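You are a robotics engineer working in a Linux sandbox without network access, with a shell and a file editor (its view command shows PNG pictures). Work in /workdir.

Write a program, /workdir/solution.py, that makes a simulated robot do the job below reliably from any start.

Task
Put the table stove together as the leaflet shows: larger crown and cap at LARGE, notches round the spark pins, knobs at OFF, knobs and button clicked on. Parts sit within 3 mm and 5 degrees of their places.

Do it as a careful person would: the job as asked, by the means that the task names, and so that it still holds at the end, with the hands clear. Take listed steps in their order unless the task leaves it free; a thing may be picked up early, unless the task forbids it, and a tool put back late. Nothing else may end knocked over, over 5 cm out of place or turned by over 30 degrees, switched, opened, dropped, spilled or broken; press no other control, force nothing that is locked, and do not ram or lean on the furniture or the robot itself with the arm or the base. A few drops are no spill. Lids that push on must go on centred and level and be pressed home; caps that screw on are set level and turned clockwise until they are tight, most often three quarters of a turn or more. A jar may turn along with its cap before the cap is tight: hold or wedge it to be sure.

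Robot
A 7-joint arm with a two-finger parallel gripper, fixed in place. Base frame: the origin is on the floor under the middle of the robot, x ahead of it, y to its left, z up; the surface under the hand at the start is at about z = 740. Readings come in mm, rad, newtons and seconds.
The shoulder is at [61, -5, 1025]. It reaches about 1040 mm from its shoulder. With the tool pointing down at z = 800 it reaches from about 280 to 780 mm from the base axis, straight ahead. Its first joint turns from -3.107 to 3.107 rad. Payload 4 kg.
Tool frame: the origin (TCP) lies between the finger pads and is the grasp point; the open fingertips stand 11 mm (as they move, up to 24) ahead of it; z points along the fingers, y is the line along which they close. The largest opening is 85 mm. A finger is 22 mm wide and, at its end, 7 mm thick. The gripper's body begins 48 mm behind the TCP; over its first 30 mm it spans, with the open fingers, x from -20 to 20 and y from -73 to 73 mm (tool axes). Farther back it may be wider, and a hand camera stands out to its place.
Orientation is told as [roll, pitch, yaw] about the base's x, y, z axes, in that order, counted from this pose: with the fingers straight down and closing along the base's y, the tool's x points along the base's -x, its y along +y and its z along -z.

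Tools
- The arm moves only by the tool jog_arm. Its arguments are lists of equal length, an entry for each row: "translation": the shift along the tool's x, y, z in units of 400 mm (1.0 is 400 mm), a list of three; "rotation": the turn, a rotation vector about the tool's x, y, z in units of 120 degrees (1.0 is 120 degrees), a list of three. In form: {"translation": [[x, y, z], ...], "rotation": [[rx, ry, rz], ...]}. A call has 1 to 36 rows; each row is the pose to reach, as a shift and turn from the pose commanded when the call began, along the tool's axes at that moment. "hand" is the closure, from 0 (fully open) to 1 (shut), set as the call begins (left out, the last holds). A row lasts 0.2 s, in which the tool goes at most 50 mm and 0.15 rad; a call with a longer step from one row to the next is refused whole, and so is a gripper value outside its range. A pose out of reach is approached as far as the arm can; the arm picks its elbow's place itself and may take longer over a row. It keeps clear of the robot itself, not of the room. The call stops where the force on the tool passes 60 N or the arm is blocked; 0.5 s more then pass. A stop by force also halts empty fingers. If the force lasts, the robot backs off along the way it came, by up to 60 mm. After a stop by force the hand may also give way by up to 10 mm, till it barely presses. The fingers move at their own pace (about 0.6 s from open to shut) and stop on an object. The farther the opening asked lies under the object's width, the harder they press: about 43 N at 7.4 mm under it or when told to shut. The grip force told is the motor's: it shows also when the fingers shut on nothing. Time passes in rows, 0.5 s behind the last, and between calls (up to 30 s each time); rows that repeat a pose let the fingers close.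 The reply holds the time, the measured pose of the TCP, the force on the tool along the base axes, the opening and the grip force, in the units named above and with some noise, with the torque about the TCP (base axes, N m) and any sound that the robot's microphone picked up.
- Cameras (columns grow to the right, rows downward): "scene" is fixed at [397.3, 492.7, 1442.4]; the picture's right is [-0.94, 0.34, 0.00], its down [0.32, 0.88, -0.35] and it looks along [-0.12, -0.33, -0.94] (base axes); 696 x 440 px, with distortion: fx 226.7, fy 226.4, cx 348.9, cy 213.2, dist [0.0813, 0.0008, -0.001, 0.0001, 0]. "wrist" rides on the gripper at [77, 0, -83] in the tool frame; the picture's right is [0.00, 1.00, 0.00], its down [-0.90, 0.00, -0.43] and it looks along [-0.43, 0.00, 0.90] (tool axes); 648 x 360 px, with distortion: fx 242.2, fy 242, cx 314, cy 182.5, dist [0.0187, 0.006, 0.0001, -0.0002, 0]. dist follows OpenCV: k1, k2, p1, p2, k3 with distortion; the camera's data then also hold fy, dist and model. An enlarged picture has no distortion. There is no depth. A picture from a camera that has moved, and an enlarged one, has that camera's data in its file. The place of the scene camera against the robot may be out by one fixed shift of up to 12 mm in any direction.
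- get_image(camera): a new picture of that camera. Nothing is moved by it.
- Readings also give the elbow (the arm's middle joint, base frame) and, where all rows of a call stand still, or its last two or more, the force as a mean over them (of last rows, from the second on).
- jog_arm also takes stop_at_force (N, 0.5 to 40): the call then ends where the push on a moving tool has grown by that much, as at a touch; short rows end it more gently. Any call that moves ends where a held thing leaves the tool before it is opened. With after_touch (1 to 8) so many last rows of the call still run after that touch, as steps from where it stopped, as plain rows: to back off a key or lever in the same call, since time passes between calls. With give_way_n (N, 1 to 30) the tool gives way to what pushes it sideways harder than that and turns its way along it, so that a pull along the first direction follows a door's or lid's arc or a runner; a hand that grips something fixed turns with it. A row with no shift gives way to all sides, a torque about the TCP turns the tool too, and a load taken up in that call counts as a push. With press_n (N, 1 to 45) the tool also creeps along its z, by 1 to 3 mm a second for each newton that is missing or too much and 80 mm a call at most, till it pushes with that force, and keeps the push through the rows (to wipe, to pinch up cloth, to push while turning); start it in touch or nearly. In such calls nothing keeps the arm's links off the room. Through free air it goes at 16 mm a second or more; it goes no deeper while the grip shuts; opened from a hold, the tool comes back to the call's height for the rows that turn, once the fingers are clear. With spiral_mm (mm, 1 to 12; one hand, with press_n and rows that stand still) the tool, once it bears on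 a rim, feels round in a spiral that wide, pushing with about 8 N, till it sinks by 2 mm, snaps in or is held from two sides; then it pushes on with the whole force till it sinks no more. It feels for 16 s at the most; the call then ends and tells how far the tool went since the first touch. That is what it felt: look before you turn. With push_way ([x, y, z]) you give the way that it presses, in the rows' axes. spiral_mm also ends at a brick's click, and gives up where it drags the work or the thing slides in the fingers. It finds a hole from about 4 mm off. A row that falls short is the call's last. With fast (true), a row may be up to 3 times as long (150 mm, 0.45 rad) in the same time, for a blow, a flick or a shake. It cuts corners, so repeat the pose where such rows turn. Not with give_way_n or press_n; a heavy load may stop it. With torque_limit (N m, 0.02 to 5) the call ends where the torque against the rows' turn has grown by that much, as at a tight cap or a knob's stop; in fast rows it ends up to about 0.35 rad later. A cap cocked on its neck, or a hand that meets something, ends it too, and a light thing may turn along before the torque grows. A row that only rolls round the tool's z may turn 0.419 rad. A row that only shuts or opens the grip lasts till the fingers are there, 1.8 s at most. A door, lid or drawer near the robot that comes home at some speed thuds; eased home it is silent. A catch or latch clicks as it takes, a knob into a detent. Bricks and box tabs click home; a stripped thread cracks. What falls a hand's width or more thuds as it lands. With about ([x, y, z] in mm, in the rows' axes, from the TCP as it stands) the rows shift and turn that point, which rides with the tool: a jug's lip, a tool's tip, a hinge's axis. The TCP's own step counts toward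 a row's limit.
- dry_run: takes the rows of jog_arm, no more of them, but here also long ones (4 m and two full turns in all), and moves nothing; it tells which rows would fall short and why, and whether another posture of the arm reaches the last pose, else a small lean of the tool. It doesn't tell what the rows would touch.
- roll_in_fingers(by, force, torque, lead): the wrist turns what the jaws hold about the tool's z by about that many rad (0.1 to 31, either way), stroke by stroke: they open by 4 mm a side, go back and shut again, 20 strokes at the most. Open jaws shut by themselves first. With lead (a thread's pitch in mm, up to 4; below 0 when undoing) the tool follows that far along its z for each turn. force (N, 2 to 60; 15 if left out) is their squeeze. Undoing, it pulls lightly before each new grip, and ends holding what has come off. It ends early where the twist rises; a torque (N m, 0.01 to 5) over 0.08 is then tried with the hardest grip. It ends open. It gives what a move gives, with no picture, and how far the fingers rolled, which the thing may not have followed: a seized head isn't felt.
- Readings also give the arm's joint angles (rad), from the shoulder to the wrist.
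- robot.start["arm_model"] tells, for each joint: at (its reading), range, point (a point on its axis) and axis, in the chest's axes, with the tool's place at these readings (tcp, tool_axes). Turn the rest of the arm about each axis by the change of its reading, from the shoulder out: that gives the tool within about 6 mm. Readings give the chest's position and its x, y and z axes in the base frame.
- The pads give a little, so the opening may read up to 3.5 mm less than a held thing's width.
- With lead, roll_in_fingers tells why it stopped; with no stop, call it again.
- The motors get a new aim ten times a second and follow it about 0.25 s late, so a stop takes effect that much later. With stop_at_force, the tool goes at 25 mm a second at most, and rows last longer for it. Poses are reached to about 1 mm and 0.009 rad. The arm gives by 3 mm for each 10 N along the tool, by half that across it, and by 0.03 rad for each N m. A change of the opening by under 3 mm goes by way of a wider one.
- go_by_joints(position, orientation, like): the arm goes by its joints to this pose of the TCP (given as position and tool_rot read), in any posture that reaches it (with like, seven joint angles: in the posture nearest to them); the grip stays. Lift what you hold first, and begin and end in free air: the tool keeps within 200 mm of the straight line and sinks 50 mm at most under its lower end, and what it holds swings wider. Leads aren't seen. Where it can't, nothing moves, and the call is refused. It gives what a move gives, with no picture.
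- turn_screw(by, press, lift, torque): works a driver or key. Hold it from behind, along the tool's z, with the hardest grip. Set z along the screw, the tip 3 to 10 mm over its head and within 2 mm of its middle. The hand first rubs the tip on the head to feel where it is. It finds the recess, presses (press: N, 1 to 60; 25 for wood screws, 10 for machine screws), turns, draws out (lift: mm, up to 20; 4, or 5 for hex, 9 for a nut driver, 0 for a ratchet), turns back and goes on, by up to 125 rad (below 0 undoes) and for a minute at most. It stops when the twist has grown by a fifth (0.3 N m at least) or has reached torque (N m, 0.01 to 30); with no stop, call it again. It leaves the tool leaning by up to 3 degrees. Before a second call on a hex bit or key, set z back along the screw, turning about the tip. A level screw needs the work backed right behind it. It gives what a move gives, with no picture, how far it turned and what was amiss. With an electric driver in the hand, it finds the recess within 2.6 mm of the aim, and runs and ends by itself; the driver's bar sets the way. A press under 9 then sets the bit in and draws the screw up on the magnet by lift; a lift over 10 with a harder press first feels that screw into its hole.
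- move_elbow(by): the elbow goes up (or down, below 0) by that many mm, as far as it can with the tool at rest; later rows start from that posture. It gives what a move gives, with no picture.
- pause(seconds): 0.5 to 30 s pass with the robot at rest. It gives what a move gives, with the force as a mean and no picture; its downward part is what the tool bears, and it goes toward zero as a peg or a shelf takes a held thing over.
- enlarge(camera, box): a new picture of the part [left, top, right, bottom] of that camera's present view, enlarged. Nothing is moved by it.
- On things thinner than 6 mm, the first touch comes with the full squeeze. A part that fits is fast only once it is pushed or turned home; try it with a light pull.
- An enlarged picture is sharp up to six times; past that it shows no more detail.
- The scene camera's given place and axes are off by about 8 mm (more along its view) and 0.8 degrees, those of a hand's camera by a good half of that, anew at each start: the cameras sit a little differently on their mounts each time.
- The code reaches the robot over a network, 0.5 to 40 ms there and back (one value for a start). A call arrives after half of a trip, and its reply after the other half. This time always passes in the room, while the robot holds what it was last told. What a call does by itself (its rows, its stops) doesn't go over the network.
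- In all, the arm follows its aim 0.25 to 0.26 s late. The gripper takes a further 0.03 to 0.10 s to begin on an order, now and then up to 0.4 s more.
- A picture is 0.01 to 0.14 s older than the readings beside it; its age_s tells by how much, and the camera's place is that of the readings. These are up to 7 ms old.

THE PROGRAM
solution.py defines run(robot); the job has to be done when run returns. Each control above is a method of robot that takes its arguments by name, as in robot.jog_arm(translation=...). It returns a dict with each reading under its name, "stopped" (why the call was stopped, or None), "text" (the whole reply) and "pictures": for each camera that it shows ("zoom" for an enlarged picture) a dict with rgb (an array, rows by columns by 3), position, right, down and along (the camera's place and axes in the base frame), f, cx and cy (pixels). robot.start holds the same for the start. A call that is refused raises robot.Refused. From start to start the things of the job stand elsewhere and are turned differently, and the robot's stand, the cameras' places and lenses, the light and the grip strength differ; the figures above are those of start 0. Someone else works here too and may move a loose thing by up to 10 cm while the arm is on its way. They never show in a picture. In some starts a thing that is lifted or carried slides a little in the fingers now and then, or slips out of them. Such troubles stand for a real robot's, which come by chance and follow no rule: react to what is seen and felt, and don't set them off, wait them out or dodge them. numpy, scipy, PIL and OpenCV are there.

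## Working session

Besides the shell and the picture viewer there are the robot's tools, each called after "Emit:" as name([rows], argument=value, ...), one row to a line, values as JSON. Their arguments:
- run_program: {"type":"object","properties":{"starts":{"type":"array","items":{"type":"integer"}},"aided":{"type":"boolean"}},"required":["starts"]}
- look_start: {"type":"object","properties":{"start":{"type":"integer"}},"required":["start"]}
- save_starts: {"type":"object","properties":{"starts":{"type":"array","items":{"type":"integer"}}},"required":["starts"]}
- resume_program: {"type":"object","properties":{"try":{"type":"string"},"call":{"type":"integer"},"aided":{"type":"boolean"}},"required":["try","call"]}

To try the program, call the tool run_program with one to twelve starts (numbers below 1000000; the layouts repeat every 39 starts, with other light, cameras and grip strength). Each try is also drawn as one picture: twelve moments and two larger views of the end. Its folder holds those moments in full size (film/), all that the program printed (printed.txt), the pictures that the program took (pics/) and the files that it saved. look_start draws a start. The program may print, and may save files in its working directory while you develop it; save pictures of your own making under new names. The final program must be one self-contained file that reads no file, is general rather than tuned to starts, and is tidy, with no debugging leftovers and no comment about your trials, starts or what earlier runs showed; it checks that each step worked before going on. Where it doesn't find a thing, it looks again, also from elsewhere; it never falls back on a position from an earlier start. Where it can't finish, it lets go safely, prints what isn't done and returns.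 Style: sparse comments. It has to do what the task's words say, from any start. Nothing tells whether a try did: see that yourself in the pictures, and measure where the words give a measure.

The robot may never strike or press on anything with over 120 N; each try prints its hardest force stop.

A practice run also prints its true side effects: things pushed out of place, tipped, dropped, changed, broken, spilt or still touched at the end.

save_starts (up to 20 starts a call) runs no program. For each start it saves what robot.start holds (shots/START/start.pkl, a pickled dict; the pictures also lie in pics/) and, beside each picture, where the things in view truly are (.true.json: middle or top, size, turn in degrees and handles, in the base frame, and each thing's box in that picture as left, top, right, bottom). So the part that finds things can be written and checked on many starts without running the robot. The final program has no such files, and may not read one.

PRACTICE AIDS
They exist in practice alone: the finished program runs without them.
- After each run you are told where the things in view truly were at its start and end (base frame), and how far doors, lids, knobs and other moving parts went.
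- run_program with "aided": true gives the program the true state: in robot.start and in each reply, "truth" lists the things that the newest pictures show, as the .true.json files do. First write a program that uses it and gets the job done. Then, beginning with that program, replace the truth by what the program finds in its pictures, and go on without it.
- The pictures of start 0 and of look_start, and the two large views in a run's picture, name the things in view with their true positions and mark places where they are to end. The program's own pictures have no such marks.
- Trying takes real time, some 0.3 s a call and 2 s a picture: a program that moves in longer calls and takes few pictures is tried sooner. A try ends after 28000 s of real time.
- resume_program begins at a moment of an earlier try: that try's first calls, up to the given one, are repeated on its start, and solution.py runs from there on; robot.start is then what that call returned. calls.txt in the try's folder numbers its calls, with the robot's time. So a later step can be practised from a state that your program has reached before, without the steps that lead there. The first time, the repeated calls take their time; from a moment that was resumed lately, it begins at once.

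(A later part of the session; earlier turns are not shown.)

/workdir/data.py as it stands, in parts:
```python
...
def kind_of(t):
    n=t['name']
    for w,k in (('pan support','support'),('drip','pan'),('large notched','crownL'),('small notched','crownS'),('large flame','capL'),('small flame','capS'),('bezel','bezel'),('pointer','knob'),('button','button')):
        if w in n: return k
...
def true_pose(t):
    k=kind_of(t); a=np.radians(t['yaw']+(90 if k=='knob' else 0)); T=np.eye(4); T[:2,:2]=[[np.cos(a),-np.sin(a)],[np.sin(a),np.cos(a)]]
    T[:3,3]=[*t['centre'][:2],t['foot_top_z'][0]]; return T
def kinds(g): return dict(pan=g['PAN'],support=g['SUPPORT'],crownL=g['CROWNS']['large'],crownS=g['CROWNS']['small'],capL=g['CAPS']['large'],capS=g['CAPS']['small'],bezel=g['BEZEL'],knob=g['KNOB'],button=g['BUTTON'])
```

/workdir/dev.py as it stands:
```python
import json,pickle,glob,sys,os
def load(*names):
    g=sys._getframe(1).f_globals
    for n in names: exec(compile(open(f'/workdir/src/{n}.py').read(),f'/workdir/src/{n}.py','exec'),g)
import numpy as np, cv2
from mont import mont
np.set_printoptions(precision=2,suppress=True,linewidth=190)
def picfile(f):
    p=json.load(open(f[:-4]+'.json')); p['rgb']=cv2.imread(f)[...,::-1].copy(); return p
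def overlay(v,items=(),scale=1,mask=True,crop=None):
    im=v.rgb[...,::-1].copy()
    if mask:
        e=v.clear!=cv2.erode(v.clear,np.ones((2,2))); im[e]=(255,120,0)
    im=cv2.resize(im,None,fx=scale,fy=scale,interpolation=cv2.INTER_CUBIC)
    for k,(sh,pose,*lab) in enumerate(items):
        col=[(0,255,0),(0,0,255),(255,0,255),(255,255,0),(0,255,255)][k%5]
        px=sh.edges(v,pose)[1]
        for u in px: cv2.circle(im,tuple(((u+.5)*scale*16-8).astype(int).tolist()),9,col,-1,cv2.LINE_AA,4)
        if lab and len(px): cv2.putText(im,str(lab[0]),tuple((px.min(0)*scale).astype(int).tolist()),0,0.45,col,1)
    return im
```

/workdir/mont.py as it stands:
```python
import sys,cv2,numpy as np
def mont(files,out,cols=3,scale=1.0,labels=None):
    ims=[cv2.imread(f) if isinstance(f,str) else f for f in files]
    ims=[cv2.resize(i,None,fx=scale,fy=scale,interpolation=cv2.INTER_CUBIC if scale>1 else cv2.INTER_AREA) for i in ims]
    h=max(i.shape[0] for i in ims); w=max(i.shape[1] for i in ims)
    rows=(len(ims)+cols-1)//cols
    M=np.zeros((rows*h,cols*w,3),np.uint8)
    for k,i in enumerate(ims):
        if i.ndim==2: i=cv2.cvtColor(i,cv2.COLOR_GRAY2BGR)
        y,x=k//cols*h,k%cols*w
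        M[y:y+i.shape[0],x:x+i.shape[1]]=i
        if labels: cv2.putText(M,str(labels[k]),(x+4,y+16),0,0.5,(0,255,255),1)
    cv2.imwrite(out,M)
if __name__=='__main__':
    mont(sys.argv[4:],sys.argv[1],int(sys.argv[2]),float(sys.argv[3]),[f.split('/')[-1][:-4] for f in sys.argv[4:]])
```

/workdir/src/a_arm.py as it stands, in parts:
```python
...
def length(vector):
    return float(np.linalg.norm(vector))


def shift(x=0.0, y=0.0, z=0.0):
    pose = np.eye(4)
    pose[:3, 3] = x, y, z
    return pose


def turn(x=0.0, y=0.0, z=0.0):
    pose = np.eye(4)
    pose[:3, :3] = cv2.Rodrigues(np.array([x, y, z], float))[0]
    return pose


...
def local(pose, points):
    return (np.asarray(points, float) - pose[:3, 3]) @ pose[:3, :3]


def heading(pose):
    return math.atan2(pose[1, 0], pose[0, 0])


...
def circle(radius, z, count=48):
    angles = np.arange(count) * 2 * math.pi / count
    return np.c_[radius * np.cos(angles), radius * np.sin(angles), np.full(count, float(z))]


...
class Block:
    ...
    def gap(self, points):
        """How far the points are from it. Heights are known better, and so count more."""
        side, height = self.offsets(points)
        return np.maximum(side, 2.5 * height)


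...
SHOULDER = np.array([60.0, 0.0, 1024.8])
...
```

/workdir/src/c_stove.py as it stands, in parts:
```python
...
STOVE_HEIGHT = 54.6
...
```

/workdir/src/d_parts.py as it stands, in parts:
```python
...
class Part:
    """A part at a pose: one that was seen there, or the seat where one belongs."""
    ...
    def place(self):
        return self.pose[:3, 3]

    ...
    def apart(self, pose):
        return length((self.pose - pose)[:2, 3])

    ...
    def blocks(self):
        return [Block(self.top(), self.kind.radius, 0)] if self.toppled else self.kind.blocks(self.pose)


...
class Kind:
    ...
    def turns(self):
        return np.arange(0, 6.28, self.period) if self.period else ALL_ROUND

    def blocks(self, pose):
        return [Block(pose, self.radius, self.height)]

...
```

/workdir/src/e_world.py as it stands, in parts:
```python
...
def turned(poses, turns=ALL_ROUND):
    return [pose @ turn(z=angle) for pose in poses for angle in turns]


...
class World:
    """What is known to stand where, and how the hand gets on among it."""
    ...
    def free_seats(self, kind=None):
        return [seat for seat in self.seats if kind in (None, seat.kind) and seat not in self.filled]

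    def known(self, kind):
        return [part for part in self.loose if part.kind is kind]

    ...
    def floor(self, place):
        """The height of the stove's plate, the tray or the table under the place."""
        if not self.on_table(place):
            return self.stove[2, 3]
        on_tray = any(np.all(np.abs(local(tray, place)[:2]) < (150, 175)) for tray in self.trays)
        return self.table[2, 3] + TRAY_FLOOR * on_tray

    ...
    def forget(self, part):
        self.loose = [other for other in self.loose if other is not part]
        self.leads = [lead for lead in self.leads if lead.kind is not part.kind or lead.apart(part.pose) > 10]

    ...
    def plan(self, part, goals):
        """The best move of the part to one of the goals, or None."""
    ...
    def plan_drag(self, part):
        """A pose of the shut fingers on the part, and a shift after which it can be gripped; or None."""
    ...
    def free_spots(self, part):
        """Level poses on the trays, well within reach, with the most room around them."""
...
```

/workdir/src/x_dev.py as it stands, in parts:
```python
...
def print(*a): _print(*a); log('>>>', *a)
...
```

```bash
cd /workdir && cat src/d_parts.py
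```

```text
# ---------------------------------------------------------------- the parts

def lathe(*profile, count=72):
    return np.concatenate([circle(radius, z, count) for radius, z in profile])


def quarters(points):
    return [carry(turn(z=k * math.pi / 2), points) for k in range(4)]


def polar(radii, degrees, z):
    return np.array([[r * math.cos(a), r * math.sin(a), z] for r in radii for a in np.radians(degrees)])


def joined(lines):
    return tuple(np.concatenate([line[k] for line in lines]) for k in (0, 1)) + (lines[0][2],)


def turned_line(line, angle):
    return carry(turn(z=angle), line[0]), carry(turn(z=angle), line[1]), line[2]


class Part:
    """A part at a pose: one that was seen there, or the seat where one belongs."""

    def __init__(self, kind, pose, score=0.0, views=()):
        self.kind, self.pose, self.score, self.views = kind, pose, score, list(views)

    @property
    def place(self):
        return self.pose[:3, 3]

    @property
    def middle(self):
        return carry(self.pose, [0, 0, self.kind.height / 2])

    def apart(self, pose):
        return length((self.pose - pose)[:2, 3])

    @property
    def toppled(self):
        return self.shape is not self.kind.shape

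    @property
    def shape(self):
        return self.kind.shape_at(self.pose)

    def corners(self):
        return carry(self.pose, self.shape.corners)

    def top(self):
        return shift(*self.middle[:2], self.corners()[:, 2].max())

    def blocks(self):
        return [Block(self.top(), self.kind.radius, 0)] if self.toppled else self.kind.blocks(self.pose)


class Hold:
    """A way to grip a part: the tool in the part's frame, with a point of the part between the pads.

    On the pads, that point is in the middle of their ends, or so far aside and behind them.
    Where the fingers cannot follow the part into its seat, they let go of it that short of it.
    """

    def __init__(self, width, point, facing=0.0, tilt=0.0, roll=0.0, cost=0.0, short=0.0, on_pad=(0.0, 0.0)):
        self.width, self.cost, self.short = width, cost + 12 * abs(tilt), short
        self.axes = shift(*point) @ turn(z=facing)
        self.tool = self.axes @ DOWN @ turn(y=tilt) @ turn(x=roll) @ shift(-on_pad[0], 0, on_pad[1] - fingertip(width))
        self.release = self


def holds_across(width, low, facings, tilts, lowest=1.5, cost=0.0):
    """Holds through a part's axis, with the tips that low and their corners no lower than lowest."""
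    return [Hold(width, (0, 0, max(low, lowest + 11 * abs(math.sin(tilt)))), facing, tilt, cost=cost)
            for facing in facings for tilt in tilts]


def righting_holds(width, waist, shape):
    """Holds from the side or from below, each with a slant of the hand at which the part is let go.

    The part then leans by the difference, and tips onto its underside if that is small enough.
    """
    holds = []
    for tilt, slant in itertools.product(np.arange(-3.0, 3.2, 0.14), (1.15, 0.9, 0.6, -0.6)):
        leaning = abs(tilt - slant)
        if tilt * slant > 0 and abs(tilt) > 0.4:
            height = -carry(turn(y=tilt - slant), shape.corners - [0, 0, waist])[:, 2].min()
            for on_pad, cost in (((0, 7), 0), ((0, 3), 4), ((7, 3), 8), ((-7, 3), 8), ((8, 1), 14), ((-8, 1), 14)):
                cost += 120 * max(0, leaning - 0.4)
                holds.append(Hold(width, (0, 0, waist), 0, tilt, cost=cost, on_pad=on_pad))
                holds[-1].release = Hold(width, (0, 0, height), 0, slant, on_pad=on_pad)
    return holds


ALL_ROUND = np.radians(np.arange(0, 360, 10))
TOPPLED = 0.95          # a part that leans more is set upright before it is fitted
LEANS = [turn(*axis) for angle, count in ((0, 1), (0.33, 6), (0.72, 10), (1.2, 16), (1.57, 18), (1.95, 16),
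                                          (2.35, 12), (2.75, 6), (math.pi, 1)) for axis in circle(angle, 0, count)]
TILTS = (0.0, 0.15, -0.15, 0.3, -0.3, 0.45, -0.45, 0.6, -0.6, 0.75)


class Kind:
    """A kind of part. Its outlines find it from afar, its shape measures it from near."""
    period = 0.0            # the turn after which it looks the same; 0 if round
    contrast = 1.6          # how much lighter than its dark points its light points are at least
    plain = 0.45            # the least score of a fit in its seat
    grain = 1.5
    clicks = False
    covered = False         # whether another part goes on top of it
    felt = False            # whether its height in the seat has to be felt, as a picture does not tell it
    thin = False            # whether, seen edge-on, it looks like any bar or rim
    perch = 0.0             # how high over the tray it is kept
    sway = 0.01             # how far it may roll between the fingers
    swing = 0.08            # how far it may swing between them, where its looks can tell
    toppled = None          # its shape on its side or upside down
    slopes = (1.57, 2.0, 2.4)   # the leans at which it is looked for when it lies astray
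    spins = (0.0,)          # the turns about its axis that change that shape

    def shape_at(self, pose):
        return self.toppled if self.toppled and lean(pose) > TOPPLED else self.shape

    def faces(self):
        """What shows best of it in its seat."""
        return [self.shape]

    def turns(self):
        return np.arange(0, 6.28, self.period) if self.period else ALL_ROUND

    def blocks(self, pose):
        return [Block(pose, self.radius, self.height)]

    def tone(self, view, pose):
        return view.brightness(carry(pose, self.light)) / view.brightness(carry(pose, self.dark))

    def turned_as_seen(self, view, pose):
        return pose

    def shows(self, views, fit, sight):
        """Whether the views show enough of the part, as it was fitted, to tell it by."""
        eyes = local(fit.pose, [view.eye for view in views])
        return fit.sight > sight and (not self.thin or any(abs(eye[2]) > 0.25 * length(eye) for eye in eyes))

    def matches(self, view, middle, half, count, outlines, angles):
        """Poses near the middle, at its height, where the view shows something like one of the outlines."""
        plan = Plan(view, middle, half, self.grain, self.shape.colour)
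        field = plan.gradient()

        def match(points, across, sign):
            directions = across[:, 0] + 1j * across[:, 1]
            if sign:
                return plan.match(field, points, directions * sign)
            return plan.match(field ** 2 / (np.abs(field) + 1e-6), points, directions ** 2)

        return [pose for line in outlines
                for pose in plan.poses([match(*turned_line(line, angle)) for angle in angles], angles, 0.25, count)]

    def guesses(self, view, middle, half, count):
        level = self.outlines[0][0][0, 2]
        angles = np.arange(0, self.period, 0.06) if 0 < self.period < math.pi else [0.0]
        poses = self.matches(view, middle + [0, 0, level], half, count, self.outlines, angles)
        return [raised(pose, -level) for pose in poses]

    def hints(self, view, middle, half):
        """The places at the middle's height in a wide view that are worth a closer look."""
        fits = [self.recognise([view], guess) for guess in self.guesses(view, middle + [0, 0, self.perch], half, 5)]
        return [Part(self, fit.pose, fit.score) for fit in fits if fit.score > 0.55 and fit.sight > 0.7]

    def stray_hints(self, view, middle, half):
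        """The same for a part that may lean or stand on edge, or lie on the stove or on other parts."""
        fits = [Fit(self.rough, guess, [view], [4, 4, 6, 0.15, 0.15, 0.06])
                for level in (0, 15, 30, 52, 64, 76) for guess in self.guesses(view, middle + [0, 0, level], half, 3)]
        centre = shift(z=self.height / 2)
        for angle, level in itertools.product(self.slopes, (0, 52)):
            lying = turn(y=angle) @ np.linalg.inv(centre)
            shape = self.shape_at(lying)
            body = carry(lying, shape.solids[0])
            points, outward, _ = outline(body, 2 * body[:, :2], 100)
            profile = points, np.c_[outward, 0 * outward[:, 0]], shape.sign
            poses = self.matches(view, middle + [0, 0, level - body[:, 2].min()], half, 4, [profile], ALL_ROUND)
            fits += [Fit(shape, pose @ lying, [view], [3, 3, 3, 0.15, 0.15, 0.15], 3, axes=centre) for pose in poses]
        return [Part(self, fit.pose, fit.score) for fit in fits if fit.score > 0.3 and self.shows([view], fit, 0.6)]

    def refine(self, views, guess):
        """The fit of the shape close to the guess, with its score 0 if it looks wrong."""
        if lean(guess) < TOPPLED:
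            guess = self.turned_as_seen(views[0], guess)
        shape = self.shape_at(guess)
        fit = Fit(shape, guess, views, [1, 1, 2, 0.05, 0.05, 0.05], 1.5)
        toned = shape is self.toppled or self.tone(views[0], fit.pose) >= self.contrast
        if not (toned and self.shows(views, fit, 0.5)):
            fit.score = 0.0
        return fit

    def recognise(self, views, guess):
        fit = Fit(self.rough, guess, views, [4, 4, 1.5, 0.03, 0.03, 0.06])
        return self.refine(views, fit.pose) if fit.score > 0.3 else fit

    def recognise_stray(self, views, guess):
        """Tries the guess as it is, then the likeliest of the ways in which the part may lean or lie."""
        middle = shift(*carry(guess, [0, 0, self.height / 2]))
        fits = [self.refine(views, guess)]
        leaning = [tilt for tilt in LEANS if lean(tilt) < TOPPLED]
        lying = [tilt @ turn(z=spin) for tilt in LEANS[len(leaning):] for spin in self.spins if self.toppled]
        for shape, tilts in ((self.rough, leaning), (self.toppled, lying)):
            poses = [middle @ turn(z=heading(guess)) @ tilt @ shift(z=-self.height / 2) for tilt in tilts]
            for _, pose in sorted((shape.aligned(views, pose) for pose in poses), key=lambda entry: -entry[0])[:17]:
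                for search in np.clip(self.radius / np.array([7, 14, 28]), 2, 6):
                    plumb = np.linalg.inv(pose) @ shift(*carry(pose, [0, 0, self.height / 2]))
                    pose = Fit(shape, pose, views, [search, search, 8, 0.15, 0.15, 0.15], search, axes=plumb).pose
                fits.append(self.refine(views, pose))
        return self.refine(views, plainest(fits, 0.03).pose)


class Pan(Kind):
    name, radius, height, sway, plain, covered = 'drip pan', 57.0, 14.0, 0.1, 0.35, True
    shape = rough = Shape([lathe((54.6, 0.4), (56.8, 13.5))], colour=BLACK, bore=(28.7, 3.0))
    outlines, slopes = [ring_line(56.9, 13, 1, 96)], (0.45, 0.8)
    dark, light = lathe((37, 2), (46, 2), count=12), lathe((8, 0), (18, 0), count=8)
    holds = [Hold(5, (0, 52.9 * side, 6 + 6 * abs(tilt)), 0, tilt, -0.19 * side)
             for side in (1, -1) for tilt in TILTS[:7]]

    def blocks(self, pose):
        return [Block(pose, 57, 13.7, wall=6), Block(pose, 54, 3)]


class Crown(Kind):
    period, height, contrast, covered = 2 * math.pi, 20.0, 1.15, True
    SLOTS = np.arange(30, 331, 15)

    def __init__(self, size, radius):
        self.name, self.radius = f'{size} crown', radius
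        slot = [straight_line((radius - 3.3, 0.75 * s, 20), (radius - 0.5, 0.75 * s, 20), (0, s, 0), 3)
                for s in (1, -1)] + [straight_line((radius - 4, -0.3, 20), (radius - 4, 0.3, 20), (-1, 0, 0), 1)]
        recess = ring_line(17, 20, 1, 24)
        self.outlines = [joined([ring_line(radius, 20, sign, 64), (recess[0], -recess[1])]) for sign in (-1, 0)]
        self.rough = Shape(lines=[ring_line(radius, 20, 0, 64), ring_line(16, 20, 0, 32)])
        self.shape = Shape(lines=[joined([turned_line(line, a) for a in np.radians(self.SLOTS) for line in slot]),
                                  ring_line(radius, 20, 0, 72, gap=0.3), ring_line(16.5, 20, 0, 36)])
        neck = lathe((radius - 15.5, 0), (radius - 14.3, 1.2), (radius - 14.3, 8))
        self.toppled = Shape([lathe((radius, 8), (radius, 20)), neck], self.rough.lines, sign=0,
                             under=[ring_line(radius, 8, 0, 48, gap=0.3), ring_line(radius - 15.5, 0, 0, 96)])
        self.righting = righting_holds(2 * radius - 1.5, 14, self.toppled)
        self.dark, self.light = polar([radius - 2], self.SLOTS, 20), polar([radius - 2], self.SLOTS + 7.5, 20)
        facings = [facing for facing in ALL_ROUND if abs(math.cos(facing)) > 0.6]
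        self.holds = (holds_across(2 * radius - 1.5, 9.5, facings, TILTS, 3)
                      + holds_across(2 * radius - 1.5, 13.5, facings, TILTS[:3], 12, cost=6))

    def guesses(self, view, middle, half, count):
        """Also the places with a ring of evenly spaced dark marks around them."""
        plan = Plan(view, middle + [0, 0, self.height], half, self.grain)
        tones = np.log(plan.grey + 25)
        marks = cv2.GaussianBlur(tones, (0, 0), 1) - tones
        marks /= np.sqrt(cv2.GaussianBlur(marks ** 2, (0, 0), 2) + 1e-4)
        ring = lathe((self.radius - 1.2, 0), (self.radius - 2.8, 0), count=192)
        phases = 24 * np.arctan2(ring[:, 1], ring[:, 0])
        score = np.hypot(*(plan.match(marks, ring, wave(phases)) for wave in (np.cos, np.sin))) * plan.clear
        slotted = [raised(pose, -self.height) for pose in plan.poses([score], [0], 0.22, count)]
        return slotted + super().guesses(view, middle, half, count)

    def hints(self, view, middle, half):
        fits = [Fit(self.rough, guess, [view], [4, 4, 1.5, 0.03, 0.03, 0], 4)
                for guess in self.guesses(view, middle, half, 3)]
        return [Part(self, fit.pose, 0.8 * fit.score) for fit in fits if fit.score > 0.56 and fit.sight > 0.7]

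    def turned_as_seen(self, view, pose):
        pixels = view.project(carry(pose, polar(self.radius - np.arange(1.2, 3.3), np.arange(360), 20)))
        ring = np.log(view.pick(view.grey, pixels).reshape(-1, 360).mean(0) + 10)
        slot = np.minimum(np.roll(ring, 6), np.roll(ring, -6)) - ring
        slot = np.clip(slot, 0, np.percentile(slot, 85))
        votes = sum(np.roll(slot, -angle) for angle in self.SLOTS)
        return pose @ turn(z=math.radians(np.argmax(votes + np.roll(votes, 1) + np.roll(votes, -1))))


class Cap(Kind):
    height, plain, felt, thin = 11.2, 0.25, True, True
    SPIGOT = Shape(lines=[ring_line(14, 0, 0)])

    def __init__(self, size, radius):
        self.name, self.radius = f'{size} cap', radius
        self.shape = self.rough = Shape([lathe((radius, 4.5), (radius, 10.2), (radius - 1, 11.2))], colour=BLACK)
        self.toppled = Shape(self.shape.solids + [lathe((14, 0), (14, 4.5))], colour=BLACK, under=self.SPIGOT.lines)
        self.righting = righting_holds(2 * radius - 0.6, 7.5, self.toppled)
        self.outlines = [ring_line(radius, 9, sign, 64) for sign in (1, 0)]
        self.dark, self.light = lathe((8, 11), (20, 11), count=12), circle(radius + 9, 8, 24)
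        self.holds = holds_across(2 * radius - 0.6, 4.5, [0], TILTS[:7], 2.5)

    def faces(self):
        return [Shape(lines=[ring_line(self.radius - 1, self.height, 0, 72)]), self.shape]

    def turned_as_seen(self, view, pose):
        """Upside down, its outline is the same, but the spigot shows."""
        flipped = pose @ shift(z=15.7) @ turn(x=math.pi)
        spigot = Fit(self.SPIGOT, flipped, [view], [0.5, 0.5, 0, 0, 0, 0], 2)
        return flipped if spigot.score > 0.25 else pose

    def tone(self, view, pose):
        """Over a black drip pan, it is compared with the plate around that."""
        plate = view.brightness(carry(pose, circle(70, -15, 24)))
        return np.fmax(super().tone(view, pose), plate / view.brightness(carry(pose, self.dark)))


class Support(Kind):
    name, radius, height, period, grain, sway, slopes = 'pan support', 120.0, 46.1, math.pi / 2, 2.5, 0.03, ()
    shape = rough = Shape(quarters(box((77.3, 84.7), (-84, 84), (14.6, 23.1)))
                          + quarters(box((37.5, 84.5), (-2.7, 2.7), (38.8, 46.1)))
                          + quarters(box((77.3, 84.5), (-2.7, 2.7), (23.1, 38.8)))
                          + quarters(lathe((4.7, 0), (4.7, 15), count=12) + [81, 81, 0]), colour=BLACK)
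    outlines = [joined([turned_line(straight_line((81 + 5 * s, -75, 19), (81 + 5 * s, 75, 19), (s, 0, 0), 30), a)
                        for s in (1, -1) for a in np.arange(4) * math.pi / 2])]
    dark = np.concatenate(quarters(box((81,), (-60, -30, 30, 60), (19,))))
    light = np.concatenate(quarters(box((64, 98), (-45, 45), (19,))))
    holds = [Hold(48, (0, 61 * side, 31.5), 0, tilt, cost=20 * abs(tilt), short=5 + 9 * abs(tilt))
             for side in (1, -1) for tilt in TILTS[:9]]

    def blocks(self, pose):
        return [Block(pose, 85.5, 23.1, 4, 8.5)] + [Block(pose @ turn(z=angle) @ shift(61), (23.5, 3), 46.1)
                                                    for angle in self.turns()]


class Bezel(Kind):
    name, radius, height, contrast, perch, covered, thin = 'knob bezel', 20.3, 4.8, 0.0, 7.0, True, True
    outlines = [joined([ring_line(20.25, 4.8, 0, 72), ring_line(7.3, 4.8, 0, 32)])]
    shape = rough = Shape(lines=[ring_line(20.25, 4.8, 0, 96), ring_line(7.55, 4.8, 0, 36)])
    dark = light = circle(14, 4.8, 8)
    holds = ([Hold(40.5, (0, 0, -0.4), 0, tilt, short=1 + 11 * abs(tilt)) for tilt in TILTS[:3]]
             + holds_across(40.5, 0.4, [0], TILTS[:3], 0.4, cost=10))
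    toppled = Shape([lathe((20.25, 0), (20.25, 4.8))], shape.lines, sign=0,
                    under=[ring_line(20.25, 0, 0, 96), ring_line(7.55, 0, 0, 36)])
    righting = righting_holds(40.5, 2.4, toppled)

    def refine(self, views, guess):
        """Its two faces are alike, so the one that is higher counts as its top."""
        flipped = guess @ shift(z=self.height) @ turn(x=math.pi)
        return super().refine(views, min(guess, flipped, key=lean))


class Knob(Kind):
    name, radius, height, period, clicks = 'knob', 16.5, 25.0, 2 * math.pi, True
    rough = Shape([lathe((16.5, 0), (16.5, 13.4), (15.5, 14.4))], colour=BLACK)
    FIN = np.r_[box((-15.1, 15.1), (-3, 3), (14, 23.2)), box((-14, 14), (-4.2, 4.2), (14, 23.5)),
                box((-13.7, 13.7), (-3, 3), (25,))]
    POINTER = joined([straight_line((3.6, 1.35 * s, 25.2), (14, 1.35 * s, 25.2), (0, -s, 0), 20) for s in (1, -1)]
                     + [straight_line((x, -1, 25.2), (x, 1, 25.2), (s, 0, 0), 4) for x, s in ((2.95, 1), (14.6, -1))])
    shape = Shape(rough.solids + [FIN], [POINTER], BLACK)
    toppled = Shape(shape.solids, colour=BLACK, under=[ring_line(3.6, 0, 0, 24)])
    spins, righting = np.arange(4) * math.pi / 4, righting_holds(32.2, 7, toppled)
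    outlines = [ring_line(16.5, 12, 1, 48)]
    dark, light = polar([10], range(60, 301, 30), 14), polar(range(5, 14, 2), [0], 25)
    holds = (holds_across(8.5, 15.5, [0, math.pi], TILTS[:5], 15.3)
             + holds_across(32.2, 5, ALL_ROUND, TILTS, 3, cost=15))

    def faces(self):
        return [Shape(lines=[self.POINTER])]

    def guesses(self, view, middle, half, count):
        """Also the poses that put the pointer on a white stroke with black beside and behind it."""
        plan = Plan(view, middle + [0, 0, self.height], half, self.grain)
        tones, angles = np.log(plan.grey + 15), np.arange(24) * math.pi / 12
        strokes = [box(range(5, 14, 2), (y,), (0,)) for y in (0, 4, -4)] + [box(range(-12, 0, 2), (-2, 2), (0,))]
        scores = []
        for angle in angles:
            white, *black = (plan.match(tones, carry(turn(z=angle), stroke), np.ones(len(stroke)))
                             for stroke in strokes)
            scores.append((white - np.max(black, 0)) * plan.clear)
        marks = [raised(pose, -self.height) for pose in plan.poses(scores, angles, 0.35, count)]
        return super().guesses(view, middle, half, count) + marks

    def turned_as_seen(self, view, pose):
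        def tones(degrees):
            points = polar(range(5, 14, 2), np.arange(0, 360, 2) + degrees, 25)
            return view.pick(view.grey, view.project(carry(pose, points))).reshape(-1, 180)
        mark = np.median(tones(0) - np.maximum(tones(25), tones(-25)), 0)
        return pose @ turn(z=math.radians(2 * np.argmax(sum(np.roll(mark, k) for k in range(-3, 4)))))


class Button(Kind):
    name, radius, height, contrast, clicks, swing = 'spark button', 9.0, 13.6, 1.9, True, 0.0
    shape = rough = Shape([lathe((9, 0), (9, 12.3), (7.7, 13.6))], colour=RED)
    toppled = Shape(shape.solids, colour=RED, under=[ring_line(3.2, 0, 0, 24)])
    righting = righting_holds(18, 6.5, toppled)
    outlines = [ring_line(9, 10, 1, 32)]
    holds = holds_across(18, 3, [0], TILTS) + [Hold(18, (x, 0, 3 + 9 * abs(tilt)), 0, tilt, cost=5)
                                               for x in (-5, 5) for tilt in TILTS[:7]]

    def turned_as_seen(self, view, pose):
        """Upside down, its outline is the same, but the socket shows."""
        def redness(radius):
            pixels = view.project(carry(pose, circle(radius, self.height, 16)))
            return np.median(view.pick(view.rgb, pixels)[:, 0]) + 10.0

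        flipped = pose @ shift(z=self.height) @ turn(x=math.pi)
        return flipped if redness(1.8) < 0.7 * redness(6.3) else pose

    def tone(self, view, pose):
        colours = view.pick(view.rgb, view.project(carry(pose, lathe((4, 13.6), (8.2, 12), count=12)))) + 10.0
        return np.percentile(colours[:, 0] / colours[:, 1:].max(1), 70)


PAN, SUPPORT, BEZEL, KNOB, BUTTON = Pan(), Support(), Bezel(), Knob(), Button()
CROWNS = {'large': Crown('large', 29.0), 'small': Crown('small', 25.0)}
CAPS = {'large': Cap('large', 30.0), 'small': Cap('small', 26.0)}
KINDS = [PAN, *CROWNS.values(), *CAPS.values(), SUPPORT, BEZEL, KNOB, BUTTON]
```

```bash
cd /workdir && cat src/x_dev.py src/x_drag.py src/x_log.py; cat rp.py | head -60; ls runs/049_start216 runs/049_start216/pics | head -20
```

```text
import sys, os, time, pickle
np.set_printoptions(precision=2, suppress=True, linewidth=200)
CALLS = [0]; TRUTH = []; LOG = open('log.txt', 'w'); _print = print; SHOTS = []
def log(*a): _print(*a, file=LOG, flush=True)
def print(*a): _print(*a); log('>>>', *a)
def six(d): return np.r_[d[:3], np.degrees(d[3:6])].round(1)
def log_calls(robot):
    def hook(name, fn):
        def g(**kw):
            CALLS[0] += 1
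            r = fn(**kw)
            if 'truth' in r: TRUTH[:] = r['truth']
            if name in ('get_image', 'enlarge'): return r
            a = {k: (len(v) if k == 'translation' else v) for k, v in kw.items() if k not in ('rotation', 'like', 'orientation', 'position', 'push_way')}
            log(' ', CALLS[0], name[:3], a, *[np.array(r[k]) for k in ('position', 'joint angles', 'contact_force', 'opening', 'grip_force', 'heard') if k in r], (r.get('stopped') or '')[:60],
                  *[l[:200] for l in r['text'].split('\n') if 'reach' in l or 'short' in l or 'touch' in l or 'spiral' in l or 'sank' in l])
            return r
        return g
    for name in ('jog_arm', 'get_image', 'enlarge', 'go_by_joints', 'move_elbow', 'pause', 'dry_run'):
        setattr(robot, name, hook(name, getattr(robot, name)))
def overlay(v, shape, pose, label):
    im = v.rgb[..., ::-1].copy()
    e = v.clear != cv2.erode(v.clear, np.ones((2, 2))); im[e] = (255, 120, 0)
    for u in shape.edges(v, pose)[1]: cv2.circle(im, tuple((u * 16).astype(int).tolist()), 9, (0, 255, 0), -1, cv2.LINE_AA, 4)
    cv2.putText(im, label, (4, 16), 0, 0.55, (0, 255, 255), 1); return im
_Fit = Fit
class Fit(_Fit):
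    def __init__(self, shape, guess, views, *a, **k):
        super().__init__(shape, guess, views, *a, **k)
        f = sys._getframe(1); names = []
        while f and len(names) < 7: names.append(f.f_code.co_name); f = f.f_back
        if 'recognise_stray' in names or 'stray_hints' in names or 'hints' in names or 'ring_sightings' in names or 'large_side' in names: return
        kind = next((q for q in KINDS if q.shape is shape or q.toppled is shape), None) or (next((g.f_locals['kind'] for g in (sys._getframe(j) for j in (1, 2, 3)) if g.f_code.co_name == 'looks_seated'), None) if 'looks_seated' in names else None)
        if kind is None or names[0] == 'recognise': return
        report(self, kind, views, '<'.join([n for n in names if n[0] != '<' and n not in ('fit', 'refit', 'refine')][:2]))
def report(self, kind, views, who):
        shape = kind.shape_at(self.pose)
        t = min((t for t in TRUTH if 'size' in t and t['name'].split()[-1] == kind.name.split()[-1]), key=lambda t: length(self.pose[:3, 3] - t['centre']), default=None)
        tr = '' if t is None else f"TRUE d={np.r_[(carry(self.pose,[0,0,kind.height/2]) - t['centre'])].round(1)} yaw {math.degrees(wrap(heading(self.pose) - math.radians(t['yaw'] + 90 * (kind is KNOB)), kind.period or 1e-6)):.0f} tilt {t['tilt']}"
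        log(CALLS[0], who, kind.name, f'score {self.score:.2f} sight {self.sight:.2f} swell {self.swell:.1f}', six(self.change), self.pose[:3, 3].round(1), f'lean {math.degrees(lean(self.pose)):.1f}', tr)
        cv2.imwrite(f'f{CALLS[0]:04d}_{who.split("<")[0]}.jpg', overlay(views[-1], shape, self.pose, f'{CALLS[0]} {who} {self.score:.2f}'))
def after(cls, name, fn):
    old = getattr(cls, name)
    def g(self, *a, **k):
        before = getattr(getattr(self, 'load', None), 'in_tool', None)
        r = old(self, *a, **k); fn(self, r, before, *a); return r
    setattr(cls, name, g)
after(Kind, 'recognise_stray', lambda s, r, b, views, guess: report(r, s, views, 'stray%d' % len(views)))
after(Fitter, 'check_load', lambda s, r, b: log('slide', s.load.kind.name, six(difference(b, s.load.in_tool)), s.arm.opening))
after(Fitter, 'bring', lambda s, r, b, goal: log('down', s.load.kind.name, six(difference(goal, s.arm.pose @ s.load.in_tool)), bool(s.arm.stopped), s.arm.force))
after(Fitter, 'work_home', lambda s, r, b, goal: log('home', s.load.kind.name, r, six(difference(goal, s.arm.pose @ s.load.in_tool)), s.arm.sounds))
after(Fitter, 'is_seated', lambda s, r, b, seat: log('seated' if r else '>>> UNSEATED', seat.kind.name))
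after(World, 'plan_touch', lambda s, r, b, part: log('touch at', r[:3, 3], r[:3, 2]))
after(Fitter, 'feels_seated', lambda s, r, b, seat: seat.kind.felt and log('felt' if r else '>>> FELT WRONG', seat.kind.name))
after(Fitter, 'reopen', lambda s, r, b, crown, cap: log('>>> reopen', crown.kind.name, crown not in s.shaken))
after(Scout, 'untwist', lambda s, r, b: log('>>> untwist', CALLS[0]))
after(Fitter, 'drag', lambda s, r, b, part: log('>>> dragged', part.kind.name, part.place))
after(Fitter, 'put_down', lambda s, r, b, goal: log('>>> put down leaning', round(math.degrees(lean(s.world.loose[-1].pose))), 'call', CALLS[0]))
after(Fitter, 'set_aside', lambda s, r, b: log('>>> aside'))
after(Scout, 'search', lambda s, r, b, kind, *a: log('>>> search', kind.name, 'stray' if r else 'misses' if s.world.misses(kind) else 'level'))
after(World, 'seat_of', lambda s, r, b, part: r and log('>>> in its seat', part.kind.name))
def way_log(s, r, b, goal, points):
    if r is None: log('>>> high way', CALLS[0]); return
    w = s.world; low = carry_each(r, points)[..., 2].min(1)
    log('low way', [int(z - w.floor(t[:3, 3])) for z, t in zip(low, r)][::3], 'gap', w.gaps(r, points).min().round())
after(Scout, 'low_way', way_log)
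_run = run
def run(robot):
    log_calls(robot)
    _run(robot)
    log('cpu', time.process_time(), 'calls', CALLS[0])


def truth_of(kind, place):
    ts = [t for t in TRUTH if 'size' in t and t['name'].split()[-1] == kind.name.split()[-1] and (kind.name.split()[0] not in ('large', 'small') or t['name'].split()[0] == kind.name.split()[0])]
    return min(ts, key=lambda t: length(place[:2] - t['centre'][:2]), default=None)
class Dragger(Fitter):
    def fill_next(self):
        seat = self.world.free_seats()[0]
        if seat.kind.toppled:
            part = self.scout.locate(seat); was = part.middle
            try:
                self.drag(part)
                self.eye.picture(); t = truth_of(seat.kind, part.middle)
                log('>>> DRAG', seat.kind.name, 'planned', (part.middle - was).round(), 'true', (np.array(t['centre']) - was).round(), t['tilt'], CALLS[0])
            except Trouble as t: log('>>> drag failed', t); self.recover(seat.kind)
        super().fill_next()
Fitter = Dragger

np.set_printoptions(precision=3, suppress=True, linewidth=170)
CALLS = [0]
def log_calls(robot):
    f = open('log.txt', 'w')
    def hook(name, fn):
        def g(**kw):
            CALLS[0] += 1
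            r = fn(**kw)
            a = {k: (len(v) if k == 'translation' else v) for k, v in kw.items() if k not in ('rotation', 'like', 'orientation', 'position')}
            print(CALLS[0], name, a, *[r[k] for k in ('position', 'joint angles', 'contact_force', 'opening', 'heard') if k in r], r.get('stopped') or '',
                  *[l for l in r['text'].split('\n') if 'reach' in l or 'short' in l or 'touch' in l or 'spiral' in l], file=f, flush=True)
            return r
        return g
    for name in ('jog_arm', 'get_image', 'enlarge', 'go_by_joints', 'move_elbow', 'pause', 'dry_run'):
        setattr(robot, name, hook(name, getattr(robot, name)))
"""replay helpers: pictures of a run by call number"""
from data import *
import re
load('a_arm','b_view','c_stove','d_parts','e_world')
K={k.name:k for k in KINDS}
def pics(run):
    calls=[int(l.split()[0]) for l in open(f'runs/{run}/calls.txt') if l.split()[-1] in('get_image','enlarge')]
    fs=sorted((f for f in glob.glob(f'runs/{run}/pics/*.png') if not os.path.basename(f).startswith('000')),key=lambda f:int(os.path.basename(f).split('_')[0]))
    assert len(fs)==len(calls),(len(fs),len(calls))
    return dict(zip(calls,fs))
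def view(f,opening=85,mount=np.zeros(6)):
    p=picfile(f); v=View(p,mount,np.eye(4),opening)
    it=shift(77,0,-83); it[:3,:3]=np.array([[0,1,0],[-.9026,0,-.4305],[-.4305,0,.9026]]).T
    return View(p,mount,v.given@np.linalg.inv(it),opening)
def entries(run,who,name):
    for l in open(f'runs/{run}/log.txt'):
        m=re.match(r'(\d+) (\S+) (.*) score (\S+) .*\] \[(.*)\] lean (\S+) TRUE d=\[(.*)\]',l)
        if m and m[2]==who and m[3]==name:
            yield int(m[1]),float(m[4]),np.array(m[5].split(),float),np.array(m[7].split(),float)
def mount_of(run):
    f=f'runs/{run}/mount.npy'
    if not os.path.exists(f):
        P=pics(run); cs=sorted(P); vs=[view(P[c]) for c in cs[1:9]]
        middle=SHOULDER*[1,1,0]+carry(turn(z=.45),[470,0,794.6])
        st=stove_from_rings(ring_places(vs[0],middle))[0]
        m,st=calibrate(vs[1:],st); np.save(f,np.r_[m,st.ravel()])
    return np.load(f)[:6]
def all_entries(run):
    for l in open(f'runs/{run}/log.txt'):
        m=re.match(r'(\d+) (\S+) (.*) score (\S+) .*\] \[(.*)\] lean (\S+) TRUE d=\[(.*)\]',l)
        if m: yield int(m[1]),m[2],m[3],float(m[4]),np.array(m[5].split(),float),np.array(m[7].split(),float)
runs/049_start216:
calls.txt
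film
film.png
pics
printed.txt
solution.py

runs/049_start216/pics:
000_scene.json
000_scene.png
000_wrist.json
000_wrist.png
001_wrist.json
001_wrist.png
004_wrist.json
004_wrist.png
006_wrist.json
006_wrist.png
009_wrist.json
```

```bash
cd /workdir && cat data.py; ls shots | tr '\n' ' '; ls shots/0 shots/0/pics; python3 - <<'E'
import json,glob
t=json.load(open(glob.glob('shots/0/pics/*scene*.true.json')[0]))
print(json.dumps(t)[:900])
E
nproc; cat sl.py; cat lg.sh; cat dr.py | head -40
```

```text
from dev import *
def kind_of(t):
    n=t['name']
    for w,k in (('pan support','support'),('drip','pan'),('large notched','crownL'),('small notched','crownS'),('large flame','capL'),('small flame','capS'),('bezel','bezel'),('pointer','knob'),('button','button')):
        if w in n: return k
def datasets(pat='runs/01[45]_*/data.pkl'):
    for f in sorted(glob.glob(pat)):
        yield f.split('/')[1],pickle.load(open(f,'rb'))
def true_pose(t):
    k=kind_of(t); a=np.radians(t['yaw']+(90 if k=='knob' else 0)); T=np.eye(4); T[:2,:2]=[[np.cos(a),-np.sin(a)],[np.sin(a),np.cos(a)]]
    T[:3,3]=[*t['centre'][:2],t['foot_top_z'][0]]; return T
def kinds(g): return dict(pan=g['PAN'],support=g['SUPPORT'],crownL=g['CROWNS']['large'],crownS=g['CROWNS']['small'],capL=g['CAPS']['large'],capS=g['CAPS']['small'],bezel=g['BEZEL'],knob=g['KNOB'],button=g['BUTTON'])
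0 1 10 11 12 13 14 15 16 17 18 19 2 20 21 22 23 24 25 26 27 28 29 3 30 31 32 33 34 35 36 37 38 4 5 6 7 8 9 shots/0:
pics
start.pkl

shots/0/pics:
000_scene.json
000_scene.png
000_scene.true.json
000_wrist.json
000_wrist.png
000_wrist.true.json
{"time_s": 0.0, "things": [{"name": "table stove", "centre": [445.0, 84.0, 780.0], "size": [440.0, 280.0, 80.0], "yaw": -89.0, "tilt": 0, "foot_top_z": [740.0, 820.0], "box": [241, 104, 359, 248]}, {"name": "drip pan", "centre": [361.0, 550.0, 751.0], "size": [112.0, 112.0, 14.0], "yaw": -90.0, "tilt": 0, "foot_top_z": [744.0, 758.0], "box": [350, 285, 392, 331]}, {"name": "large notched crown", "centre": [698.0, 349.0, 750.0], "size": [56.0, 56.0, 20.0], "yaw": -27.0, "tilt": 0, "foot_top_z": [740.0, 760.0], "box": [222, 268, 246, 290]}, {"name": "large flame cap", "centre": [493.0, 377.0, 750.0], "size": [60.0, 60.0, 12.0], "yaw": -90.0, "tilt": 0, "foot_top_z": [744.0, 755.0], "box": [297, 253, 318, 273]}, {"name": "square pan support", "centre": [541.0, 527.0, 767.0], "size": [172.0, 172.0, 47.0], "yaw": -90.0, "tilt": 0, "foot_top_z": [744.0, 791.0], "box": [264, 280, 346, 375]}, {"
2
import sys,glob,re,numpy as np
for f in sorted(glob.glob(f'runs/{sys.argv[1]}_*/log.txt')):
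    prev=''; out=[]
    for l in open(f):
        if l.startswith('slide'):
            a=[np.array(x.split(),float) for x in re.findall(r'\[(.*?)\]',l)]
            n=[np.linalg.norm(x*[1,1,1,.7,.7,.7]) for x in a]
            if min(n)>1: out.append(l[6:l.index('[')]+' '.join(f'{x:g}' for x in a[np.argmin(n)])+' T'+re.sub(' +',' ',prev[prev.find('TRUE')+6:-1]))
        elif l.startswith('push'): out.append(re.sub(r'(\.\d)\d+',r'\1',l.strip()))
        prev=l
    print(f.split('/')[1],'; '.join(out))
#!/bin/bash
# lg.sh rundir from to
awk -v a=$2 -v b=$3 '/^ *[0-9]/{n=$1+0; p=(n>=a && n<=b)} p' runs/$1/log.txt | sed -E 's/  +/ /g; s/the commanded pose.*//; s/\{.translation.: //; s/(\]) \[[^]]*\] (\[)/\1 \2/' | cut -c1-${4:-170}
from rp import *
import time
def drops(pat='runs/02[2-9]_*/drops.pkl'):
    for f in sorted(glob.glob(pat)):
        for i,d in enumerate(pickle.load(open(f,'rb'))):
            d['id']=f"{f.split('/')[1][1:3]}_{f.split('/')[1][9:]}.{i}"; d['K']=K[d['kind']]
            d['V']=[View({k:v for k,v in p.items() if v is not None},d['mount'],t,o) for p,t,o in d['views']]
            d['c']=np.array(d['truth']['centre'],float)
            w=World(d['stove'],-1); w.trays=d['trays']; w.leaflet=d['leaflet']; w.filled=[w.seats[i] for i in d['filled']]; w.loose=[Part(K[n],p) for n,p in d['loose']]; d['W']=w
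            yield d
def mid(k,pose): return carry(pose,[0,0,k.height/2])
```

```bash
cd /workdir && cat dev.py | head -30; cat > t80.py <<'E'
from rp import *
import json,sys,time
KK=kinds(globals())
def things(n):
    ts={}
    for f in sorted(glob.glob(f'shots/{n}/pics/*.true.json')):
        for t in json.load(open(f))['things']:
            if 'centre' in t: ts[(t['name'],tuple(t['centre']))]=t
    return list(ts.values())
def P(t,z,da=0): return shift(*t['centre'][:2],z)@turn(z=math.radians(t['yaw']+da))
def world_of(n):
    ts=things(n); st=next(t for t in ts if t['name']=='table stove')
    stove=P(st,740+STOVE_HEIGHT); w=World(stove,-1)
    w.trays=[P(t,740) for t in ts if 'tray' in t['name']]
    for x in (-400,400):
        if not any(length(local(w.table,t[:3,3])[:2]-[x,0])<200 for t in w.trays):
            b=min((t for t in ts if 'bezel' in t['name']),key=lambda t:length(local(w.table,t['centre'])[:2]-[x,0]))
            w.trays.append(P(b,740)@shift(-105*np.sign(-x)*1,60))
    lf=[t for t in ts if 'leaflet' in t['name']]
    w.leaflet=P(lf[0],740) if lf else w.table@shift(0,320)
    w.loose=[Part(KK[kind_of(t)],true_pose(t)) for t in ts if kind_of(t) and 'size' in t]
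    return w
if __name__=='__main__':
  for n in range(39):
    w=world_of(n); print(n,len(w.loose),[local(w.table,t[:3,3])[:2].round() for t in w.trays],local(w.table,w.leaflet[:3,3])[:2].round(),w.stove[:2,3])
E
python3 t80.py
```

```text
import json,pickle,glob,sys,os
def load(*names):
    g=sys._getframe(1).f_globals
    for n in names: exec(compile(open(f'/workdir/src/{n}.py').read(),f'/workdir/src/{n}.py','exec'),g)
import numpy as np, cv2
from mont import mont
np.set_printoptions(precision=2,suppress=True,linewidth=190)
def picfile(f):
    p=json.load(open(f[:-4]+'.json')); p['rgb']=cv2.imread(f)[...,::-1].copy(); return p
def overlay(v,items=(),scale=1,mask=True,crop=None):
    im=v.rgb[...,::-1].copy()
    if mask:
        e=v.clear!=cv2.erode(v.clear,np.ones((2,2))); im[e]=(255,120,0)
    im=cv2.resize(im,None,fx=scale,fy=scale,interpolation=cv2.INTER_CUBIC)
    for k,(sh,pose,*lab) in enumerate(items):
        col=[(0,255,0),(0,0,255),(255,0,255),(255,255,0),(0,255,255)][k%5]
        px=sh.edges(v,pose)[1]
        for u in px: cv2.circle(im,tuple(((u+.5)*scale*16-8).astype(int).tolist()),9,col,-1,cv2.LINE_AA,4)
        if lab and len(px): cv2.putText(im,str(lab[0]),tuple((px.min(0)*scale).astype(int).tolist()),0,0.45,col,1)
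    return im
0 13 [array([397.,  12.]), array([-391.,   27.])] [ 22. 329.] [445.  84.]
1 13 [array([396., -13.]), array([-394.,  -13.])] [  0. 320.] [478.  81.]
2 13 [array([395.,   5.]), array([-395.,    5.])] [ -0. 320.] [460.  30.]
3 13 [array([-396.,   -2.]), array([394.,  12.])] [ 89. 321.] [460. -21.]
4 13 [array([-395.,    5.]), array([395.,   5.])] [  0. 320.] [410.  80.]
5 13 [array([-397.,  -14.]), array([393.,  14.])] [  5. 328.] [465.  28.]
6 13 [array([-395.,    5.]), array([395.,   5.])] [  0. 320.] [410. 382.]
7 13 [array([400., -17.]), array([-390.,   -3.])] [ -3. 279.] [475.  35.]
8 13 [array([393.,  28.]), array([-395.,   23.])] [ -0. 320.] [385.  30.]
9 13 [array([393., -14.]), array([-397.,  -28.])] [  0. 320.] [395. 433.]
10 13 [array([401.,  -3.]), array([-389.,   11.])] [  0. 320.] [411. 136.]
11 13 [array([-393.,   -5.]), array([396.,  37.])] [-11. 357.] [449. -68.]
12 13 [array([394.,  -8.]), array([-393.,   22.])] [ -0. 320.] [459.  79.]
13 13 [array([-392.,  -25.]), array([397.,   3.])] [-51. 280.] [476. 132.]
14 13 [array([-397.,  -34.]), array([392., -20.])] [  0. 320.] [492. -73.]
15 13 [array([395.,   6.]), array([-396.,    6.])] [  0. 320.] [375. 346.]
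16 13 [array([-394.,  -47.]), array([395.,  -5.])] [ 39. 319.] [491. -21.]
17 13 [array([396.,  10.]), array([-393.,  -32.])] [ -0. 320.] [476.  31.]
18 13 [array([397.,  -5.]), array([-393.,   23.])] [  0. 320.] [371. 345.]
19 13 [array([-401.,   -7.]), array([389.,   4.])] [ 42. 313.] [472. -26.]
20 13 [array([393.,   9.]), array([-394.,  -14.])] [-22. 264.] [413. 315.]
21 13 [array([388.,  -4.]), array([-395.,    5.])] [ -0. 320.] [460. 130.]
22 13 [array([398., -30.]), array([-392.,  -44.])] [  0. 320.] [297. 484.]
23 13 [array([392.,  33.]), array([-391.,   52.])] [  6. 303.] [432.  27.]
24 13 [array([-396.,  -13.]), array([394., -27.])] [  0. 320.] [585. 129.]
25 13 [array([391.,  16.]), array([-395.,   -2.])] [ 36. 321.] [413. -24.]
26 13 [array([-398.,   19.]), array([392.,  19.])] [  0. 320.] [402. 370.]
27 13 [array([395., -25.]), array([-396.,  -26.])] [  0. 320.] [397. 438.]
28 13 [array([390.,  20.]), array([-400.,    6.])] [-12. 320.] [452.  75.]
29 13 [array([-390.,   -8.]), array([400.,   7.])] [  0. 320.] [375. 354.]
30 13 [array([-390.,  -16.]), array([400., -44.])] [ 17. 279.] [445.  36.]
31 13 [array([-395.,    5.]), array([395.,   5.])] [  0. 320.] [375. 417.]
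32 13 [array([395.,   5.]), array([-395.,    5.])] [ -0. 320.] [560. 130.]
33 13 [array([-394.,    9.]), array([396.,   6.])] [  3. 287.] [339. 382.]
34 13 [array([394.,  16.]), array([-395.,    5.])] [ 10. 278.] [460. -20.]
35 13 [array([-392.,   10.]), array([398.,  24.])] [ 26. 338.] [293. 411.]
36 13 [array([-387.,   31.]), array([397.,  27.])] [  0. 320.] [315. 440.]
37 13 [array([395.,  -7.]), array([-395.,  -12.])] [ -0. 320.] [415.  30.]
38 13 [array([-399.,   22.]), array([391.,  22.])] [ -0. 320.] [443. -24.]
```

```bash
cd /workdir && cat > t81.py <<'E'
from t80 import *
import copy
def cases(kinds_,per,seed=0,lo=50):
    rng=np.random.default_rng(seed)
    for n in range(39):
        w0=world_of(n)
        for i,p in enumerate(w0.loose):
            if not any(k in p.kind.name for k in kinds_): continue
            for _ in range(per):
                for tries in range(30):
                    a,d,b=rng.uniform(0,6.283),rng.uniform(lo,100),rng.uniform(-.3,.3)
                    w=copy.copy(w0); w.loose=list(w0.loose); w.filled=[]; w.snags=[]
                    xy=p.place[:2]+d*np.array([math.cos(a),math.sin(a)])
                    z=w.floor(np.r_[xy,0])
                    if abs(z-p.place[2])>2: continue
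                    q=Part(p.kind,shift(*xy,z)@turn(z=heading(p.pose)+b)); w.loose[i]=q
                    rim=np.concatenate([circle(r,z+2,24) for r in (q.kind.radius+6,q.kind.radius/2)])+np.r_[xy,0]
                    if min(bl.gap(rim).min() for bl in w.blocks(q))>0: break
                else: continue
                seats=w.free_seats(q.kind); seat=min(seats,key=lambda s:s.apart(q.pose))
                for s in w.seats:
                    if s.kind is q.kind: break
                    o=min(w.known(s.kind),key=lambda o:o.apart(s.pose)); w.loose.remove(o); w.filled.append(s)
                yield n,w,q,seat
def verdict(w,q,seat):
    if w.plan(q,turned([seat.pose],q.kind.turns())): return 'direct'
    if w.plan(q,w.free_spots(q)): return 'aside'
    near=[o for o in w.loose if o is not q and q.apart(o.pose)<q.kind.radius+o.kind.radius+25]
    if any(w.plan(o,w.free_spots(o)) for o in near): return 'neighbour'
    w.forget(q); f=w.plan_drag(q); w.loose.append(q)
    return 'drag' if f else 'FAIL'
if __name__=='__main__':
    from collections import Counter
    c=Counter(); t0=time.time()
    for n,w,q,seat in cases(sys.argv[1].split(','),int(sys.argv[2])):
        v=verdict(w,q,seat); c[q.kind.name.split()[-1],v]+=1
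        if v in('FAIL','drag'): print(n,q.kind.name,v,q.place[:2].round(),'r %.0f'%length((q.place-SHOULDER)[:2]),'leaflet',local(w.leaflet,q.place)[:2].round(),'stove',local(w.stove,q.place)[:2].round(),flush=True)
    print(sorted(c.items()),time.time()-t0)
E
OMP_NUM_THREADS=1 timeout 560 python3 t81.py crown 4 > o0.txt 2>&1 & OMP_NUM_THREADS=1 timeout 560 python3 t81.py cap,knob,button 1 > o1.txt 2>&1; wait; cat o0.txt o1.txt
```

```text
6 large crown drag [416. 752.] r 832 leaflet [-258.  -54.] stove [-258.  266.]
8 large crown drag [746. 294.] r 746 leaflet [-270.   36.] stove [-270.  356.]
14 small crown drag [ 775. -373.] r 806 leaflet [295. -32.] stove [295. 288.]
15 large crown FAIL [435. 785.] r 870 leaflet [-268.   33.] stove [-268.  353.]
26 large crown FAIL [446. 809.] r 896 leaflet [-279.   22.] stove [-279.  342.]
26 small crown drag [810. 421.] r 860 leaflet [252.   4.] stove [252. 324.]
26 small crown drag [817. 397.] r 855 leaflet [275.  -8.] stove [275. 312.]
28 large crown drag [771. 341.] r 789 leaflet [-260.   18.] stove [-272.  315.]
33 small crown drag [701. 383.] r 747 leaflet [250. -44.] stove [255. 257.]
34 large crown drag [747. 228.] r 724 leaflet [-258.   13.] stove [-248.  287.]
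34 large crown drag [744. 240.] r 725 leaflet [-270.   11.] stove [-260.  284.]
[(('crown', 'FAIL'), 2), (('crown', 'aside'), 10), (('crown', 'direct'), 222), (('crown', 'drag'), 9)] 57.48833250999451
[(('button', 'direct'), 39), (('cap', 'direct'), 64), (('knob', 'direct'), 76)] 9.048447132110596
```

```bash
cd /workdir && cat > t82.py <<'E'
from t81 import *
def hard():
    w=world_of(21); w.leaflet=shift(773,140,740)@turn(z=math.radians(-91))
    i=next(i for i,p in enumerate(w.loose) if p.kind.name=='large crown')
    q=w.loose[i]=Part(w.loose[i].kind,shift(819,419,740)@turn(z=math.radians(58)))
    yield 216,w,q,w.seats[2]
    for n,w,q,seat in cases(['crown'],60,1,70):
        x,y=local(w.leaflet,q.place)[:2]
        if (abs(x)<290 and y>-170) or length((q.place-SHOULDER)[:2])>880:
            if not w.plan(q,w.free_spots(q)): yield n,w,q,seat
if __name__=='__main__':
    out=[]
    for n,w,q,seat in hard():
        out.append((n,w.stove,w.trays,w.leaflet,[(p.kind.name,p.pose) for p in w.loose if p is not q],[w.seats.index(s) for s in w.filled],q.kind.name,q.pose))
        pickle.dump(out,open('hard.pkl','wb'))
    print(len(out))
E
OMP_NUM_THREADS=1 timeout 570 python3 t82.py; python3 -c "
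import pickle;print(len(pickle.load(open('/workdir/hard.pkl','rb'))))"
```

```text
151
151
```

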